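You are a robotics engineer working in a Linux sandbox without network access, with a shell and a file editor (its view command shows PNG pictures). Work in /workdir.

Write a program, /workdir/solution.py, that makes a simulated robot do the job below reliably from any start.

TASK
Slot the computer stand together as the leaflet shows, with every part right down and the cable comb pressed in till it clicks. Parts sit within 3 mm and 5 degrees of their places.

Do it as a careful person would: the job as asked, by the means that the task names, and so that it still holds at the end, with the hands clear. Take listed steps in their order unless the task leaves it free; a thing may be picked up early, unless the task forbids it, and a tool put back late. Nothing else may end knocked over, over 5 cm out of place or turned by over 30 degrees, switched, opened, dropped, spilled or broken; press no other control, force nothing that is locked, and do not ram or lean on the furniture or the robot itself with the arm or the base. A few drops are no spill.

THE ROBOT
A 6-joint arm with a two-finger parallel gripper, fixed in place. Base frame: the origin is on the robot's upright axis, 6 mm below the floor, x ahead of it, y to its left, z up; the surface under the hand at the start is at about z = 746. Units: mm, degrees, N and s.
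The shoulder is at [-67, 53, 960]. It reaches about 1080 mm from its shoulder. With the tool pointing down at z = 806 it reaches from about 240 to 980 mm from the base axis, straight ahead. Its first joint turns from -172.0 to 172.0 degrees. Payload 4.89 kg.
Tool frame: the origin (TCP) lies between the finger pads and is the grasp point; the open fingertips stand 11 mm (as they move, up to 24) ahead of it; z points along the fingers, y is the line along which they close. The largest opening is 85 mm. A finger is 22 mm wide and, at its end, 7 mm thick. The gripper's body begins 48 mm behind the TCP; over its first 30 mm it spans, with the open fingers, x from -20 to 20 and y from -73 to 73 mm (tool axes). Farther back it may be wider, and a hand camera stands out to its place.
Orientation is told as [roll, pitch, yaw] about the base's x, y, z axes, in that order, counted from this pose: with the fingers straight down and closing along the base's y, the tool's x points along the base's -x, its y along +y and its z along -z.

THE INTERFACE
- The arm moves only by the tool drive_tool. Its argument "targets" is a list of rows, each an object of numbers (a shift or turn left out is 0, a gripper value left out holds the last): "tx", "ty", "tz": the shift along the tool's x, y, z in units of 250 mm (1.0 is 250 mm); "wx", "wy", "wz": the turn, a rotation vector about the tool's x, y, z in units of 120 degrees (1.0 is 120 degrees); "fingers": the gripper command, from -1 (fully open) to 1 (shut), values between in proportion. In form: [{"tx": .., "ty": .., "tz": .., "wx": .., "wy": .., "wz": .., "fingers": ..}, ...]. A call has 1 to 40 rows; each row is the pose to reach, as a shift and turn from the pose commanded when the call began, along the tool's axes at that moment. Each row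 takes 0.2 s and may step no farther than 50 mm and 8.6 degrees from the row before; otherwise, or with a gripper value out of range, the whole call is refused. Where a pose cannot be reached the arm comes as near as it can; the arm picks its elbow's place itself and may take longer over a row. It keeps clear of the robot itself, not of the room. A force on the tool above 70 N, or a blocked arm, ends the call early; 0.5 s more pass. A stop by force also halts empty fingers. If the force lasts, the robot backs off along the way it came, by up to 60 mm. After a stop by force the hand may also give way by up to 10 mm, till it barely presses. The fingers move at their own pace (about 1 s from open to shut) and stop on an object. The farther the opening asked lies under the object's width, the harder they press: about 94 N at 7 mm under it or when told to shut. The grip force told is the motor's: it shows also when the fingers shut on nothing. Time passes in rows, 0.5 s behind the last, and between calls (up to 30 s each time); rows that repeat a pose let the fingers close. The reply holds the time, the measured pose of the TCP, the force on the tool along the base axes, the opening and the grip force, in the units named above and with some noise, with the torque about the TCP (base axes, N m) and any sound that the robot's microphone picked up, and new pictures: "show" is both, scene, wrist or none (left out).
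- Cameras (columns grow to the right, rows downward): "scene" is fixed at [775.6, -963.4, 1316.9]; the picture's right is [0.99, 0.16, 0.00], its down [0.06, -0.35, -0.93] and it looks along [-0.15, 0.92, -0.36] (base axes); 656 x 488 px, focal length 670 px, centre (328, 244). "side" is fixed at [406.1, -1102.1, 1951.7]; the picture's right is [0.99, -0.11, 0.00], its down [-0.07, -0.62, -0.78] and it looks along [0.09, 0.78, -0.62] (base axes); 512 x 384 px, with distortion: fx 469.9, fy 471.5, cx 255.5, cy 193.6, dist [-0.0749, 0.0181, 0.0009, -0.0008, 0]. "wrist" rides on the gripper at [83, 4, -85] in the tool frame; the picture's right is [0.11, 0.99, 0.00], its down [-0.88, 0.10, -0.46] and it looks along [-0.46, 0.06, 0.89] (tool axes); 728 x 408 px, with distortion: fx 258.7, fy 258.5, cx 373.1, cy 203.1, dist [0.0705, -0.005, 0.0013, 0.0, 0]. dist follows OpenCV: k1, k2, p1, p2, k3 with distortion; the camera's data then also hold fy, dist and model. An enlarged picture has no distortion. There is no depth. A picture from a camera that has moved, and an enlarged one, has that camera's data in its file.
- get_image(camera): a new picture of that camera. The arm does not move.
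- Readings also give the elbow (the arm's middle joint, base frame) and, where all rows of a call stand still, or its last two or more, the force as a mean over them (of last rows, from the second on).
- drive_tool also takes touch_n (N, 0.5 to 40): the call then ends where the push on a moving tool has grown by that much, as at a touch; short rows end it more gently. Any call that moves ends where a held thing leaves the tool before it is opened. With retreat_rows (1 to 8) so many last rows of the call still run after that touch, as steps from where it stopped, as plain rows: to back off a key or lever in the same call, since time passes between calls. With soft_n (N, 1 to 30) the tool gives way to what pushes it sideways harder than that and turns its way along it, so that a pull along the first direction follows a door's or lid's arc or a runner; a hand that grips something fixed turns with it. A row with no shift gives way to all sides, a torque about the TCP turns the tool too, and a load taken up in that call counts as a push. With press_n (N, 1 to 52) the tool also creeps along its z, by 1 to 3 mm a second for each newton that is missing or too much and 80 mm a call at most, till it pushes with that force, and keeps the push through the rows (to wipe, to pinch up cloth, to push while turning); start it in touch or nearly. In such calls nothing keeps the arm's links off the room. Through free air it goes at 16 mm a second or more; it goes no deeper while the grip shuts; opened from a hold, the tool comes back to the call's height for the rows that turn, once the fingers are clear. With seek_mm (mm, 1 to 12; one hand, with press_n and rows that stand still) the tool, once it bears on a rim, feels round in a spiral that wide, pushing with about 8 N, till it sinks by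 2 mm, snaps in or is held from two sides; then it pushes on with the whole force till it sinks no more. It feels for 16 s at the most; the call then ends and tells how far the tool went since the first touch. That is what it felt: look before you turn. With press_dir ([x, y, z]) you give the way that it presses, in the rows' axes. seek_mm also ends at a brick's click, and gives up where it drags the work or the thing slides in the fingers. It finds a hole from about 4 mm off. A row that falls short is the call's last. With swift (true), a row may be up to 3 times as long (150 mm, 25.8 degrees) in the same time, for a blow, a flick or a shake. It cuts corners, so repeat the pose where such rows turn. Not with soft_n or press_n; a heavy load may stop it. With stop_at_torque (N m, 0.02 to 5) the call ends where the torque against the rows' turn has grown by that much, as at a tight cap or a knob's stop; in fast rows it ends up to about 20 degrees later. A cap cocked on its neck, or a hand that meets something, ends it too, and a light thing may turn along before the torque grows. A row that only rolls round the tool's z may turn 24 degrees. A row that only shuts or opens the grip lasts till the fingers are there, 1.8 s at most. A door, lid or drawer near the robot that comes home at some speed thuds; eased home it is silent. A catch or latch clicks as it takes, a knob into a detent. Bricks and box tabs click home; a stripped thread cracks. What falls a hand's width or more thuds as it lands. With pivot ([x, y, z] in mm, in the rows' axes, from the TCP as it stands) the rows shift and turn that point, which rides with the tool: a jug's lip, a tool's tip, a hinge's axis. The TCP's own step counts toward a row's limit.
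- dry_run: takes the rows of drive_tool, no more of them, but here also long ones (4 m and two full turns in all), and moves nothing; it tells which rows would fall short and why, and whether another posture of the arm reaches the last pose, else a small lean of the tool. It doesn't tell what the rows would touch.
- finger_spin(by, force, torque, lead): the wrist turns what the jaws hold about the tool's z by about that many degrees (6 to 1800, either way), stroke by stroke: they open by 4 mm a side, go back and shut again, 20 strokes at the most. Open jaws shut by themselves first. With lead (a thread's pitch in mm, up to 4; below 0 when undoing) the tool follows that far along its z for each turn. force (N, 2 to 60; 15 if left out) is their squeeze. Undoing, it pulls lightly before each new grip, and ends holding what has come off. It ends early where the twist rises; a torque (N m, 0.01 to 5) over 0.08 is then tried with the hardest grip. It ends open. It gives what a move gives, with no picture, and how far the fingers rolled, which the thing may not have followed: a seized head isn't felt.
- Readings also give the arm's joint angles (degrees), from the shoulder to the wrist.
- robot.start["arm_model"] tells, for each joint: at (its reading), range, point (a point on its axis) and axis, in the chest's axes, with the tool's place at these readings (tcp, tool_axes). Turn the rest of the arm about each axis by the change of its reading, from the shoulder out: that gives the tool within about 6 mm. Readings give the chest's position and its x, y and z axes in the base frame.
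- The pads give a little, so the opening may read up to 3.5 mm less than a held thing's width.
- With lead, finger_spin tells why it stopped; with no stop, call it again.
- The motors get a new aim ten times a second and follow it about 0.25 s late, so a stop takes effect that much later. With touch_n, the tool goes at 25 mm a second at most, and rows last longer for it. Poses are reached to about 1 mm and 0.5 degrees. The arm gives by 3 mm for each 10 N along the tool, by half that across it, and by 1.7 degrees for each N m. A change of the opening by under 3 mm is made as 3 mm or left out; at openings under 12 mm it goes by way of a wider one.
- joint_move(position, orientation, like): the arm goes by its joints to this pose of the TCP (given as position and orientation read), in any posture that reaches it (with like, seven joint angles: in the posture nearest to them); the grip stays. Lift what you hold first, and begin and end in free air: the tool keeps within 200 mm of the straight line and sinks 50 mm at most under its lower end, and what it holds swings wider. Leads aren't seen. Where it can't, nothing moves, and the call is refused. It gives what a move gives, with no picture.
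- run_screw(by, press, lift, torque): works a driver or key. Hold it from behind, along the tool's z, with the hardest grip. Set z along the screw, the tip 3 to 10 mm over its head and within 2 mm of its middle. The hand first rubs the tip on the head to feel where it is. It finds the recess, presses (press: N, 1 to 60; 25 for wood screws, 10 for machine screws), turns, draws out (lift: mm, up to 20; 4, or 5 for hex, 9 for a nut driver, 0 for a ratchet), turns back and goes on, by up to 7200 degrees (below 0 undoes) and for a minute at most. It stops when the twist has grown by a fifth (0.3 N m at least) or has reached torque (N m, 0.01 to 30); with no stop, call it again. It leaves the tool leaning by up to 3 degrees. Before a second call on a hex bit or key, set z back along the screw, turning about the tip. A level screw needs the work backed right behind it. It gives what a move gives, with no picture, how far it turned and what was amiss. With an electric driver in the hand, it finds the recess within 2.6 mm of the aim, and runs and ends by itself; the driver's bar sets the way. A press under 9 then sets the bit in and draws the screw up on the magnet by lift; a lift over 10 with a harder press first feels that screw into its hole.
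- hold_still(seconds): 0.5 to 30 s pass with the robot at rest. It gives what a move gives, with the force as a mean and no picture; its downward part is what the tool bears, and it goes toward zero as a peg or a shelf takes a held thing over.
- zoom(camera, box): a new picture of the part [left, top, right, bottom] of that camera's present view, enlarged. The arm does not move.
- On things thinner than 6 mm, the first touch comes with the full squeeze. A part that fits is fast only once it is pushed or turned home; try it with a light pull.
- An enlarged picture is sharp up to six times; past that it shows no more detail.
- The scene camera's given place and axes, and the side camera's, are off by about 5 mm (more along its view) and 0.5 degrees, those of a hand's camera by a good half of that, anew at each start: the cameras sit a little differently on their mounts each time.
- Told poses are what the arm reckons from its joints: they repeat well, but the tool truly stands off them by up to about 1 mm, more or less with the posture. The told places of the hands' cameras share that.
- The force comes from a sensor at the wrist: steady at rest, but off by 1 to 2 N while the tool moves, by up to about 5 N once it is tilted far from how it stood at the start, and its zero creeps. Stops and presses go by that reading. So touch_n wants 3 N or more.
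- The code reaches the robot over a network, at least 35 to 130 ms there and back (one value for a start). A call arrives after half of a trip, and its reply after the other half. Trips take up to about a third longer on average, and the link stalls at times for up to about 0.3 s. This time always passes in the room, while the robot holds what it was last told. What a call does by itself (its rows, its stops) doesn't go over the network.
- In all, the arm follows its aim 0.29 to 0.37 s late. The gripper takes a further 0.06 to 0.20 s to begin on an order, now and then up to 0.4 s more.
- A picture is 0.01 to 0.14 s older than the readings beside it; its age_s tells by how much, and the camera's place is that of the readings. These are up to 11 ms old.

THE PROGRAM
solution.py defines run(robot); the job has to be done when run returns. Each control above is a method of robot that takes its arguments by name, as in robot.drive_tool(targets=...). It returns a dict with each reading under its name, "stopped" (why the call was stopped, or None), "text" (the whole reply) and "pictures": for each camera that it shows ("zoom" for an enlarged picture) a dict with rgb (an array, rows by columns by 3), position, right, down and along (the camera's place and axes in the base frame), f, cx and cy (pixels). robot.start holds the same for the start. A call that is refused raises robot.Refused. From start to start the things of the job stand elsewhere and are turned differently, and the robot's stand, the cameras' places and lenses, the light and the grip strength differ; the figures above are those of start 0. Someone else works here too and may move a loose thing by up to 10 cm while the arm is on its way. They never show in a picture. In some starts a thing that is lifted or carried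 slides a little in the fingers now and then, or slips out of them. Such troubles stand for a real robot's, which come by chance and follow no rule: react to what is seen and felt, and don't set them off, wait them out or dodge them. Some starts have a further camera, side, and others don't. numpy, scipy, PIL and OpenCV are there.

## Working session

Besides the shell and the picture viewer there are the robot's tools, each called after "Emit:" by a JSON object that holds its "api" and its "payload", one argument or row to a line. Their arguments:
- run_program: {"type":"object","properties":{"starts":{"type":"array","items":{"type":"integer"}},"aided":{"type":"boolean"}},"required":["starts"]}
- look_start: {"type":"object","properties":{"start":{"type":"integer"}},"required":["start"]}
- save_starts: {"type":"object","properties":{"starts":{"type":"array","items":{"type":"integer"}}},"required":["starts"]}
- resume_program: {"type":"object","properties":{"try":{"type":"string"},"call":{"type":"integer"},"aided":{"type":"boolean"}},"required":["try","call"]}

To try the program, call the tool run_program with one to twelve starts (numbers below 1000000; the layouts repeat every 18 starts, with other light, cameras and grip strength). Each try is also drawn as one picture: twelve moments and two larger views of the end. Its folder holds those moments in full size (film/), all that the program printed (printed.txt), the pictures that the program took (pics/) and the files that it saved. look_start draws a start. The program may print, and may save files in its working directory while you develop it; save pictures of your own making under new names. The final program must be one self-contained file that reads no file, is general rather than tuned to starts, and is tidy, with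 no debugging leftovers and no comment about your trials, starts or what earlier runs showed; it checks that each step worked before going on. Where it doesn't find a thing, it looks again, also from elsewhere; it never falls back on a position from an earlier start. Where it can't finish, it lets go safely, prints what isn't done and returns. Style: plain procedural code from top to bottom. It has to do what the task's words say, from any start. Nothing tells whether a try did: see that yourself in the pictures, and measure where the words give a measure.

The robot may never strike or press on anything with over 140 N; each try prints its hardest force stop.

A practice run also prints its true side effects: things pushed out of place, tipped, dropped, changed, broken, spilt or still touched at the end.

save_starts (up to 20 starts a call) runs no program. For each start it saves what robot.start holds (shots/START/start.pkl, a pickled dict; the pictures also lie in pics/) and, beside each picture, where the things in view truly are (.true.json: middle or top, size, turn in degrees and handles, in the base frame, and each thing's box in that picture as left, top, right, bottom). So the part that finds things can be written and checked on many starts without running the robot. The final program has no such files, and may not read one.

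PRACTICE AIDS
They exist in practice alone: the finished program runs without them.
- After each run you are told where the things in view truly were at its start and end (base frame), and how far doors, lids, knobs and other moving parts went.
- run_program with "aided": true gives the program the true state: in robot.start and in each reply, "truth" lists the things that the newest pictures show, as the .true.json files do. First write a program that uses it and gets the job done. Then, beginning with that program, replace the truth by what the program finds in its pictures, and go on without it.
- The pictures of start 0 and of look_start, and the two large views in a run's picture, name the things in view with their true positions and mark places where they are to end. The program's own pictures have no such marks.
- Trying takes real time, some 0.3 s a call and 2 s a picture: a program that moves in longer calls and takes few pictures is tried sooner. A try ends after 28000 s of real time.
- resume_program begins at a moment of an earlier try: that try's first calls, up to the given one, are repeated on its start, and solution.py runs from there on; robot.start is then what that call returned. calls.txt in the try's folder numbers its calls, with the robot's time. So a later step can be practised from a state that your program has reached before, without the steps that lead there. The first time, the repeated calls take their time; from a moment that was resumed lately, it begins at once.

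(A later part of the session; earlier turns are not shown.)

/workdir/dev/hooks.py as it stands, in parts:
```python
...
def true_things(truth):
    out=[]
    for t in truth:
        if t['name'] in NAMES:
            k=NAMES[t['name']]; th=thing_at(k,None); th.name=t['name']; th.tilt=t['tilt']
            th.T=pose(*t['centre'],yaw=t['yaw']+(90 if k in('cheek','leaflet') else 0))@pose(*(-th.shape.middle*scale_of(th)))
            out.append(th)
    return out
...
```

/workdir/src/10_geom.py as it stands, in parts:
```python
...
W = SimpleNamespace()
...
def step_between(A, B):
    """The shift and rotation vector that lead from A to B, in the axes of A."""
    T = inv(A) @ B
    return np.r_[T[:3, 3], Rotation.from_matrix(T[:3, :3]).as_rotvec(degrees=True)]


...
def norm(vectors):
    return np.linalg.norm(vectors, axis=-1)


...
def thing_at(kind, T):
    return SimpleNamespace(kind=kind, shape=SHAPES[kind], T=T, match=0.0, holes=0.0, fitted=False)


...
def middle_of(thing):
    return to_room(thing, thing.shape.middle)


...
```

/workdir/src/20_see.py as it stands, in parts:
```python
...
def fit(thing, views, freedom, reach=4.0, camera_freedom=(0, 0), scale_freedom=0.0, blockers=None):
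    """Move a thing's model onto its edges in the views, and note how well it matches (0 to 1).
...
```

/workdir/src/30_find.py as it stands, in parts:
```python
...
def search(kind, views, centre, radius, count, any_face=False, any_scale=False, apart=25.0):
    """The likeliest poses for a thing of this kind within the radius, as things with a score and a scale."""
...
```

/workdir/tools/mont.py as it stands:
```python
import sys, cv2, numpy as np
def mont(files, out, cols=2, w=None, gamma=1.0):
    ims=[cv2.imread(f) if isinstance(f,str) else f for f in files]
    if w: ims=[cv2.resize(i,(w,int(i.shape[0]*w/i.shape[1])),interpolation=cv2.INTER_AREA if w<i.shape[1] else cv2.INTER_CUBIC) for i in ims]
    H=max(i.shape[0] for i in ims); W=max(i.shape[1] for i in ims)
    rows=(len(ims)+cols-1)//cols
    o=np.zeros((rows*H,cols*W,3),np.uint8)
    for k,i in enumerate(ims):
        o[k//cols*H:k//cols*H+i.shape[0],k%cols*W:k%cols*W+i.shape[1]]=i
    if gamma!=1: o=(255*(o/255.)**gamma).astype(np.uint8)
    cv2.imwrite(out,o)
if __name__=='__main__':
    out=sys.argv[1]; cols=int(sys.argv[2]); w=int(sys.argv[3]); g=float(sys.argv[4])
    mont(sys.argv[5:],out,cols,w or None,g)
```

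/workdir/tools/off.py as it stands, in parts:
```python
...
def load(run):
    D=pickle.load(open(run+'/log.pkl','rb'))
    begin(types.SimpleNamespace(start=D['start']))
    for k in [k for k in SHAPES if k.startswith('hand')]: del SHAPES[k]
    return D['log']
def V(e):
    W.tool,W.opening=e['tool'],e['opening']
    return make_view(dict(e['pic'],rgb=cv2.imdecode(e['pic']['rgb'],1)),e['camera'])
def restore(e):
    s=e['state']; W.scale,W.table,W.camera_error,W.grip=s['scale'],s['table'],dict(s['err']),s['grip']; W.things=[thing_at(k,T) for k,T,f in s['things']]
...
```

Emit:
{"api": "resume_program", "payload": {
  "try": "011_start12",
  "call": 157,
  "aided": true
}}

```text
start 12: the program ran to its end; ended at 228 s after 26 calls; force stops 0; side effects: the hand isn't clear of rs rail1; picture: runs/017_start12/film.png
truly, at the start (base frame, mm): stand foot middle [579.0, 300.0, 754.0], turned 35.0 degrees; side cheek middle [333.0, 598.0, 808.0], turned -23.0 degrees; side cheek middle [378.0, 578.0, 808.0], turned -23.0 degrees; slotted rail middle [821.0, 62.0, 765.0], turned -151.0 degrees; plain rail middle [790.0, 100.0, 765.0], turned 26.0 degrees; slotted rail middle [741.0, 174.0, 765.0], turned 24.0 degrees; front stop middle [264.0, 413.0, 765.0], turned -115.0 degrees; front stop middle [479.0, 536.0, 771.0], turned 157.0 degrees; rest pad middle [373.0, 311.0, 756.0], turned 85.0 degrees; rest pad middle [424.0, 559.0, 762.0], turned 157.0 degrees; cable comb middle [513.0, 645.0, 771.0], turned 85.0 degrees; cheek rack middle [410.0, 565.0, 753.0], turned -23.0 degrees
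truly, at the end (base frame, mm): stand foot middle [577.0, 301.0, 754.0], turned 35.0 degrees; side cheek middle [499.0, 245.0, 809.0], turned 35.0 degrees; side cheek middle [653.0, 355.0, 810.0], turned 35.0 degrees; slotted rail middle [821.0, 62.0, 765.0], turned -151.0 degrees; plain rail middle [575.0, 299.0, 839.0], turned 35.0 degrees; slotted rail middle [741.0, 174.0, 765.0], turned 24.0 degrees; front stop middle [264.0, 413.0, 765.0], turned -115.0 degrees; front stop middle [479.0, 536.0, 771.0], turned 157.0 degrees; rest pad middle [373.0, 311.0, 756.0], turned 85.0 degrees; rest pad middle [424.0, 559.0, 762.0], turned 157.0 degrees; cable comb middle [597.0, 272.0, 765.0], turned 36.0 degrees; rail board middle [781.0, 123.0, 749.0], turned -61.0 degrees; cheek rack middle [410.0, 565.0, 753.0], turned -23.0 degrees; computer stand leaflet middle [812.0, 552.0, 878.0], turned -38.0 degrees
```

```bash
cd /workdir && sed -i "s/^MODE='A'/MODE='B'/" solution.py
```

```text
(no output)
```

Emit:
{"api": "resume_program", "payload": {
  "try": "011_start12",
  "call": 157,
  "aided": true
}}

```text
start 12: the program ran to its end; ended at 221 s after 7 calls; force stops 0; side effects: the hand isn't clear of rs rail1; picture: runs/018_start12/film.png
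truly, at the start (base frame, mm): stand foot middle [579.0, 300.0, 754.0], turned 35.0 degrees; side cheek middle [333.0, 598.0, 808.0], turned -23.0 degrees; side cheek middle [378.0, 578.0, 808.0], turned -23.0 degrees; slotted rail middle [821.0, 62.0, 765.0], turned -151.0 degrees; plain rail middle [790.0, 100.0, 765.0], turned 26.0 degrees; slotted rail middle [741.0, 174.0, 765.0], turned 24.0 degrees; front stop middle [264.0, 413.0, 765.0], turned -115.0 degrees; front stop middle [479.0, 536.0, 771.0], turned 157.0 degrees; rest pad middle [373.0, 311.0, 756.0], turned 85.0 degrees; rest pad middle [424.0, 559.0, 762.0], turned 157.0 degrees; cable comb middle [513.0, 645.0, 771.0], turned 85.0 degrees; cheek rack middle [410.0, 565.0, 753.0], turned -23.0 degrees
truly, at the end (base frame, mm): stand foot middle [577.0, 297.0, 754.0], turned 33.0 degrees; side cheek middle [496.0, 244.0, 809.0], turned 33.0 degrees; side cheek middle [654.0, 347.0, 809.0], turned 33.0 degrees; slotted rail middle [821.0, 62.0, 765.0], turned -151.0 degrees; plain rail middle [574.0, 295.0, 829.0], turned 33.0 degrees; slotted rail middle [741.0, 174.0, 765.0], turned 24.0 degrees; front stop middle [264.0, 413.0, 765.0], turned -115.0 degrees; front stop middle [479.0, 536.0, 771.0], turned 157.0 degrees; rest pad middle [373.0, 311.0, 756.0], turned 85.0 degrees; rest pad middle [424.0, 559.0, 762.0], turned 157.0 degrees; cable comb middle [596.0, 268.0, 765.0], turned 33.0 degrees; rail board middle [781.0, 123.0, 749.0], turned -61.0 degrees; cheek rack middle [410.0, 565.0, 753.0], turned -23.0 degrees; computer stand leaflet middle [812.0, 552.0, 878.0], turned -38.0 degrees
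```

```bash
cd /workdir && sed -i "s/^MODE='B'/MODE='C'/" solution.py
```

```text
(no output)
```

Emit:
{"api": "resume_program", "payload": {
  "try": "011_start12",
  "call": 157,
  "aided": true
}}

```text
start 12: the program ran to its end; ended at 202 s after 8 calls; force stops 0; side effects: the hand isn't clear of rs rail1; picture: runs/019_start12/film.png
truly, at the start (base frame, mm): stand foot middle [579.0, 300.0, 754.0], turned 35.0 degrees; side cheek middle [333.0, 598.0, 808.0], turned -23.0 degrees; side cheek middle [378.0, 578.0, 808.0], turned -23.0 degrees; slotted rail middle [821.0, 62.0, 765.0], turned -151.0 degrees; plain rail middle [790.0, 100.0, 765.0], turned 26.0 degrees; slotted rail middle [741.0, 174.0, 765.0], turned 24.0 degrees; front stop middle [264.0, 413.0, 765.0], turned -115.0 degrees; front stop middle [479.0, 536.0, 771.0], turned 157.0 degrees; rest pad middle [373.0, 311.0, 756.0], turned 85.0 degrees; rest pad middle [424.0, 559.0, 762.0], turned 157.0 degrees; cable comb middle [513.0, 645.0, 771.0], turned 85.0 degrees; cheek rack middle [410.0, 565.0, 753.0], turned -23.0 degrees
truly, at the end (base frame, mm): stand foot middle [581.0, 302.0, 754.0], turned 35.0 degrees; side cheek middle [503.0, 247.0, 809.0], turned 35.0 degrees; side cheek middle [656.0, 355.0, 809.0], turned 35.0 degrees; slotted rail middle [821.0, 62.0, 765.0], turned -151.0 degrees; plain rail middle [579.0, 301.0, 829.0], turned 35.0 degrees; slotted rail middle [741.0, 174.0, 765.0], turned 24.0 degrees; front stop middle [264.0, 413.0, 765.0], turned -115.0 degrees; front stop middle [479.0, 536.0, 771.0], turned 157.0 degrees; rest pad middle [373.0, 311.0, 756.0], turned 85.0 degrees; rest pad middle [424.0, 559.0, 762.0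], turned 157.0 degrees; cable comb middle [601.0, 273.0, 765.0], turned 36.0 degrees; rail board middle [781.0, 123.0, 749.0], turned -61.0 degrees; cheek rack middle [410.0, 565.0, 753.0], turned -23.0 degrees; computer stand leaflet middle [812.0, 552.0, 878.0], turned -38.0 degrees
```

```bash
cd /workdir && cat runs/01[789]*/dbg.txt | sed 's/  */ /g; s/\.0\([],]\)/\1/g' | cut -c1-230
```

```text
20 [ 1.3 -0.2 -20.4 0. -0. 0. ] [-0.6 -0.4 0.3] [-0.04 0.07 -0.03] 
17 [ 1.3 -0.4 -17.2 0. 0. 0.1] [-0.3 -0.7 0.3] [0. 0.03 0.02] 
14 [ 1.2 -0.4 -13.7 0. -0. 0. ] [-0.7 -0.2 0.4] [ 0.07 0.09 -0. ] 
12 [ 1.1 -0.7 -12.6 -0. 0.1 -0.1] [-0.8 -0.8 -0.6] [-0.02 0.2 -0.06] 
10 [ 1.1 -0.7 -10.5 0. 0.2 0. ] [-0.4 -0.4 -0.4] [-0.05 0.12 -0.04] 
8 [ 1.3 -0.5 -8.4 0. 0.2 0. ] [-0.3 -0.2 -0.7] [-0.01 0.08 -0.03] 
6 [ 1.2 -0.6 -6.4 0. -0. 0. ] [-0.7 -0.1 -0.8] [ 0.04 0.03 -0.04] 
4 [ 1. -0.7 -4.9 -0. -0.3 0. ] [-0.7 -0. -1.4] [-0.02 -0.14 0. ] 
2 [ 1.2 -0.6 -3. 0. -0.5 0. ] [ 0.4 0.2 -3.4] [ 0.01 -0.36 -0.04] 
0 [ 0.6 -0.7 -1.3 0. -0.2 0. ] [ 0.3 0.2 -5.6] [-0.01 -0.08 -0.04] 
-1.5 [ 0.7 -0.6 -0.4 -0.1 0.3 0. ] [-0.9 -0.3 -7.5] [ 0.1 -0.02 -0.08] 
2 [ 0.9 -0.6 -0.7 -0.2 0.1 0. ] [-0.3 -0.3 1.4] [ 0.01 -0.07 0.09] 
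5 [ 0.6 -0.5 -4. -0.2 0.4 0. ] [-1.1 -0. 3.2] [-0.05 0.07 -0.01] 
9 [ 0.9 -0.3 -8.8 -0.3 0. -0.1] [0. 0.8 3.1] [ 0. -0.16 -0.03] 
14 [ 1. -1.2 -14.2 -0.2 0.3 0. ] [-0.4 -0. 1.3] [ 0.02 0.01 -0. ] 
20 [ 1.2 -1.3 -20.1 -0.2 0.3 0. ] [-0.2 -0.4 0.8] [-0.03 0.05 -0.02] 
28 [ 1.1 -0.9 -28.2 -0.2 0.3 0. ] [-0. -0.1 1.1] [-0.03 0. -0.01] 
[(' foot', [577, 301, 754], 0), ('cheek', [501, 246, 810], 0), ('cheek', [655, 356, 810], 1), (' rail', [578, 300, 856], 0)]
touch [ 1. -0.2 -14.6 -0.2 0.2 0. ] [ 0.3 -0.3 0.2] [ 0.02 -0.08 -0.07] : the force on the tool changed b
[(' foot', [577, 301, 754], 0), ('cheek', [499, 245, 810], 2), ('cheek', [653, 355, 810], 1), (' rail', [576, 299, 839], 2)]
[(' foot', [577, 301, 754], 0), ('cheek', [499, 245, 809], 2), ('cheek', [653, 355, 810], 1), (' rail', [575, 299, 839], 2)]
real 39.02 robot 38.82 pics 3 calls 26
touch [ 0.2 0.2 -19.2 -0.1 0.3 0. ] [0.7 0.6 0.1] [ 0.05 0.01 -0.01] : the force on the tool changed b
seek [ 5.3 -0.2 -1. -0.1 -0.3 0.2] [ 2.2 -0.2 -8.9] [-0.16 0.02 -0.03] it sank and bears again, or is h
[(' foot', [579, 300, 754], 0), ('cheek', [499, 244, 809], 4), ('cheek', [653, 353, 809], 4), (' rail', [575, 298, 829], 0)]
seek [ 7.2 -2.7 -0.5 0. -0.8 2.5] [ 1. -0. -7.] [ 0.06 -0.62 -0.37] 
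[(' foot', [578, 297, 754], 0), ('cheek', [497, 244, 809], 3), ('cheek', [654, 347, 809], 3), (' rail', [575, 295, 829], 0)]
[(' foot', [577, 297, 754], 0), ('cheek', [496, 244, 809], 3), ('cheek', [654, 347, 809], 3), (' rail', [574, 295, 829], 0)]
real 56.89 robot 56.74 pics 3 calls 7
touch [-0.5 -0.6 -0.6 0.1 0.2 -0. ] [ 2.8 0.2 -24.9] [-0.06 -0.16 0. ] 
[(' foot', [581, 302, 754], 0), ('cheek', [503, 246, 809], 1), ('cheek', [657, 355, 809], 1), (' rail', [580, 301, 829], 0)]
touch [-0.5 -0.5 -0.5 0.1 0.1 -0. ] [ 3.2 0.7 -27. ] [-0.08 0.24 -0.01] 
[(' foot', [581, 302, 754], 0), ('cheek', [503, 247, 809], 1), ('cheek', [657, 355, 809], 1), (' rail', [580, 301, 829], 0)]
touch [-0.5 -0.5 -0.5 0.1 0.1 -0. ] [ 3.2 0.7 -26.9] [-0.07 0.6 0. ] 
[(' foot', [581, 302, 754], 0), ('cheek', [503, 247, 809], 1), ('cheek', [657, 355, 809], 1), (' rail', [580, 301, 829], 0)]
[(' foot', [581, 302, 754], 0), ('cheek', [503, 247, 809], 1), ('cheek', [656, 355, 809], 1), (' rail', [579, 301, 829], 0)]
real 15.97 robot 15.78 pics 4 calls 8
```

```bash
cd /workdir; python3 - <<'EOF'
import re,glob,numpy as np
for f in ['runs/011_start12','runs/011_start4']:
    P=[];O=[]
    for l in open(f+'/moves.txt'):
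        m=re.search(r'drive_tool (\d+) \{\} \[(.*?)\] \[(.*?)\]',l)
        if m and int(m[1])>4: P.append(eval(m[2])); O.append(eval(m[3]))
    P=np.array(P);O=np.array(O); print(len(P))
    for name,X in (('x',P[:,0]),('y',P[:,1]),('z',P[:,2]),('yaw',O[:,2])):
        q=np.arange(0.25,2.5,0.0002); c=np.abs(np.exp(2j*np.pi*X[:,None]/q).mean(0)); print(name,q[c.argmax()].round(4),c.max().round(2))
    print(np.unique(O[:,0],return_counts=True))
EOF
cut -d' ' -f3-11 runs/015_start12/moves.txt | head -9; cut -d' ' -f3-11 runs/008_start19/moves.txt | head -30
```

```text
69
x 0.4 0.39
y 0.3692 0.34
z 2.3088 0.47
yaw 1.8746 0.65
(array([-19.9,  -0.4,  -0.3,  -0.2,  -0.1,   0. ,   0.1,   0.2,   0.3,
        19.9]), array([ 1,  4,  1, 11, 21, 13, 11,  5,  1,  1]))
69
x 0.8756 0.3
y 0.4974 0.33
z 1.2698 0.39
yaw 1.0514 0.56
(array([-19.6,  -0.4,  -0.2,  -0.1,   0. ,   0.1,   0.2,   0.4,  20. ]), array([ 1,  1,  8, 12, 29, 14,  2,  1,  1]))
drive_tool 3 {} [579.0, 301.0, 875.9] [0.0, -0.2, 35.3]
drive_tool 3 {} [579.0, 301.1, 874.4] [0.0, -0.2, 35.3]
drive_tool 3 {} [579.1, 301.2, 871.9] [0.0, -0.2, 35.3]
drive_tool 3 {} [579.3, 301.0, 870.9] [0.0, -0.2, 35.3]
drive_tool 3 {} [579.2, 301.1, 869.9] [0.0, -0.2, 35.3]
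drive_tool 3 {} [579.2, 301.1, 869.9] [0.0, -0.2, 35.3]
drive_tool 3 {} [579.0, 301.1, 868.0] [0.0, -0.2, 35.3]
drive_tool 3 {} [579.2, 300.9, 867.0] [-0.1, -0.2, 35.2]
drive_tool 3 {} [578.7, 300.8, 866.0] [0.0, -0.1, 35.3]cut: runs/008_start19/moves.txt: No such file or directory
```

```bash
cd /workdir && cat > tools/t_x.py <<'EOF'
exec(open('/workdir/tools/off.py').read())
rows={}
for run in sorted(glob.glob('runs/011*')):
    L=load(run); groups=[]
    for i,e in enumerate(L):
        if e['tag'].startswith('hover'):
            if L[i-1]['tag']==e['tag']: groups[-1].append(e)
            else: groups.append([e])
    for g in groups:
        restore(g[0]); k=g[0]['tag'][6:]; vs=[V(e) for e in g]
        t=thing_at(k,W.tool@W.grip); T0=t.T
        tr=[u for u in true_things(g[-1]['truth']) if u.kind==k]
        if not tr: continue
        u=min(tr,key=lambda u:norm(middle_of(u)-middle_of(t))); true=T0[:3,:3].T@(middle_of(u)-middle_of(t))
        if norm(true)>20: continue
        m=fit(t,vs,[6,1,6,0,0,1] if k=='cheek' else [0,1,6,0,0,1],4,blockers=[]); d=step_between(T0,t.T)
        rows.setdefault(k,[]).append(np.r_[true,u.tilt,m,d[[0,1,2,5]]])
for k,r in rows.items():
    r=np.array(r); big=norm(r[:,:3])>2.2
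    print(k,len(r),'mean',r[~big].mean(0),'\n   sd',r[~big].std(0),'err sd',(r[~big,5:8]-r[~big,:3]).std(0)); print(r[big])
EOF
python3 tools/t_x.py
```

```text
comb 12 mean [-0.32 -0.2   0.13  0.    0.92 -0.   -0.04  0.2  -0.08] 
   sd [0.58 0.47 0.87 0.   0.01 0.   0.4  0.49 0.13] err sd [0.58 0.58 0.76]
[[-0.9   0.09  2.63  0.    0.89  0.   -0.13  1.56  0.  ]]
cheek 24 mean [-0.28  0.06  0.06  0.05  0.84  0.17  0.17 -0.12  0.03] 
   sd [0.48 0.55 0.81 0.21 0.03 0.39 0.33 0.66 0.13] err sd [0.66 0.69 0.44]
[[ 0.2  -0.18 -6.41  1.    0.8  -0.36  0.55 -5.39  0.08]
 [-0.22  0.5  -7.19  1.    0.64 -0.09 -0.21 -0.61 -0.64]]
rail 33 mean [ 0.04 -0.02  0.04  0.03  0.88  0.   -0.02 -0.41  0.01] 
   sd [0.71 0.46 0.8  0.18 0.04 0.   0.32 0.86 0.13] err sd [0.71 0.55 0.82]
[[-0.21 -0.68  2.22  0.    0.91 -0.    0.04  1.89 -0.13]
 [ 1.14  0.45  1.85  0.    0.9  -0.   -0.25  0.7  -0.22]
 [-0.78  0.44  2.08  0.    0.85 -0.   -0.1   1.6  -0.08]]
stop 18 mean [-0.11 -0.02  0.47  0.44  0.86 -0.    0.03  0.4  -0.01] 
   sd [0.57 0.31 0.69 0.68 0.05 0.   0.31 0.38 0.07] err sd [0.57 0.47 0.54]
[]
pad 18 mean [ 0.14  0.02  0.32  0.56  0.85 -0.   -0.12  0.21 -0.02] 
   sd [0.66 0.38 0.6  0.68 0.04 0.   0.32 0.38 0.07] err sd [0.66 0.41 0.57]
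[]
```

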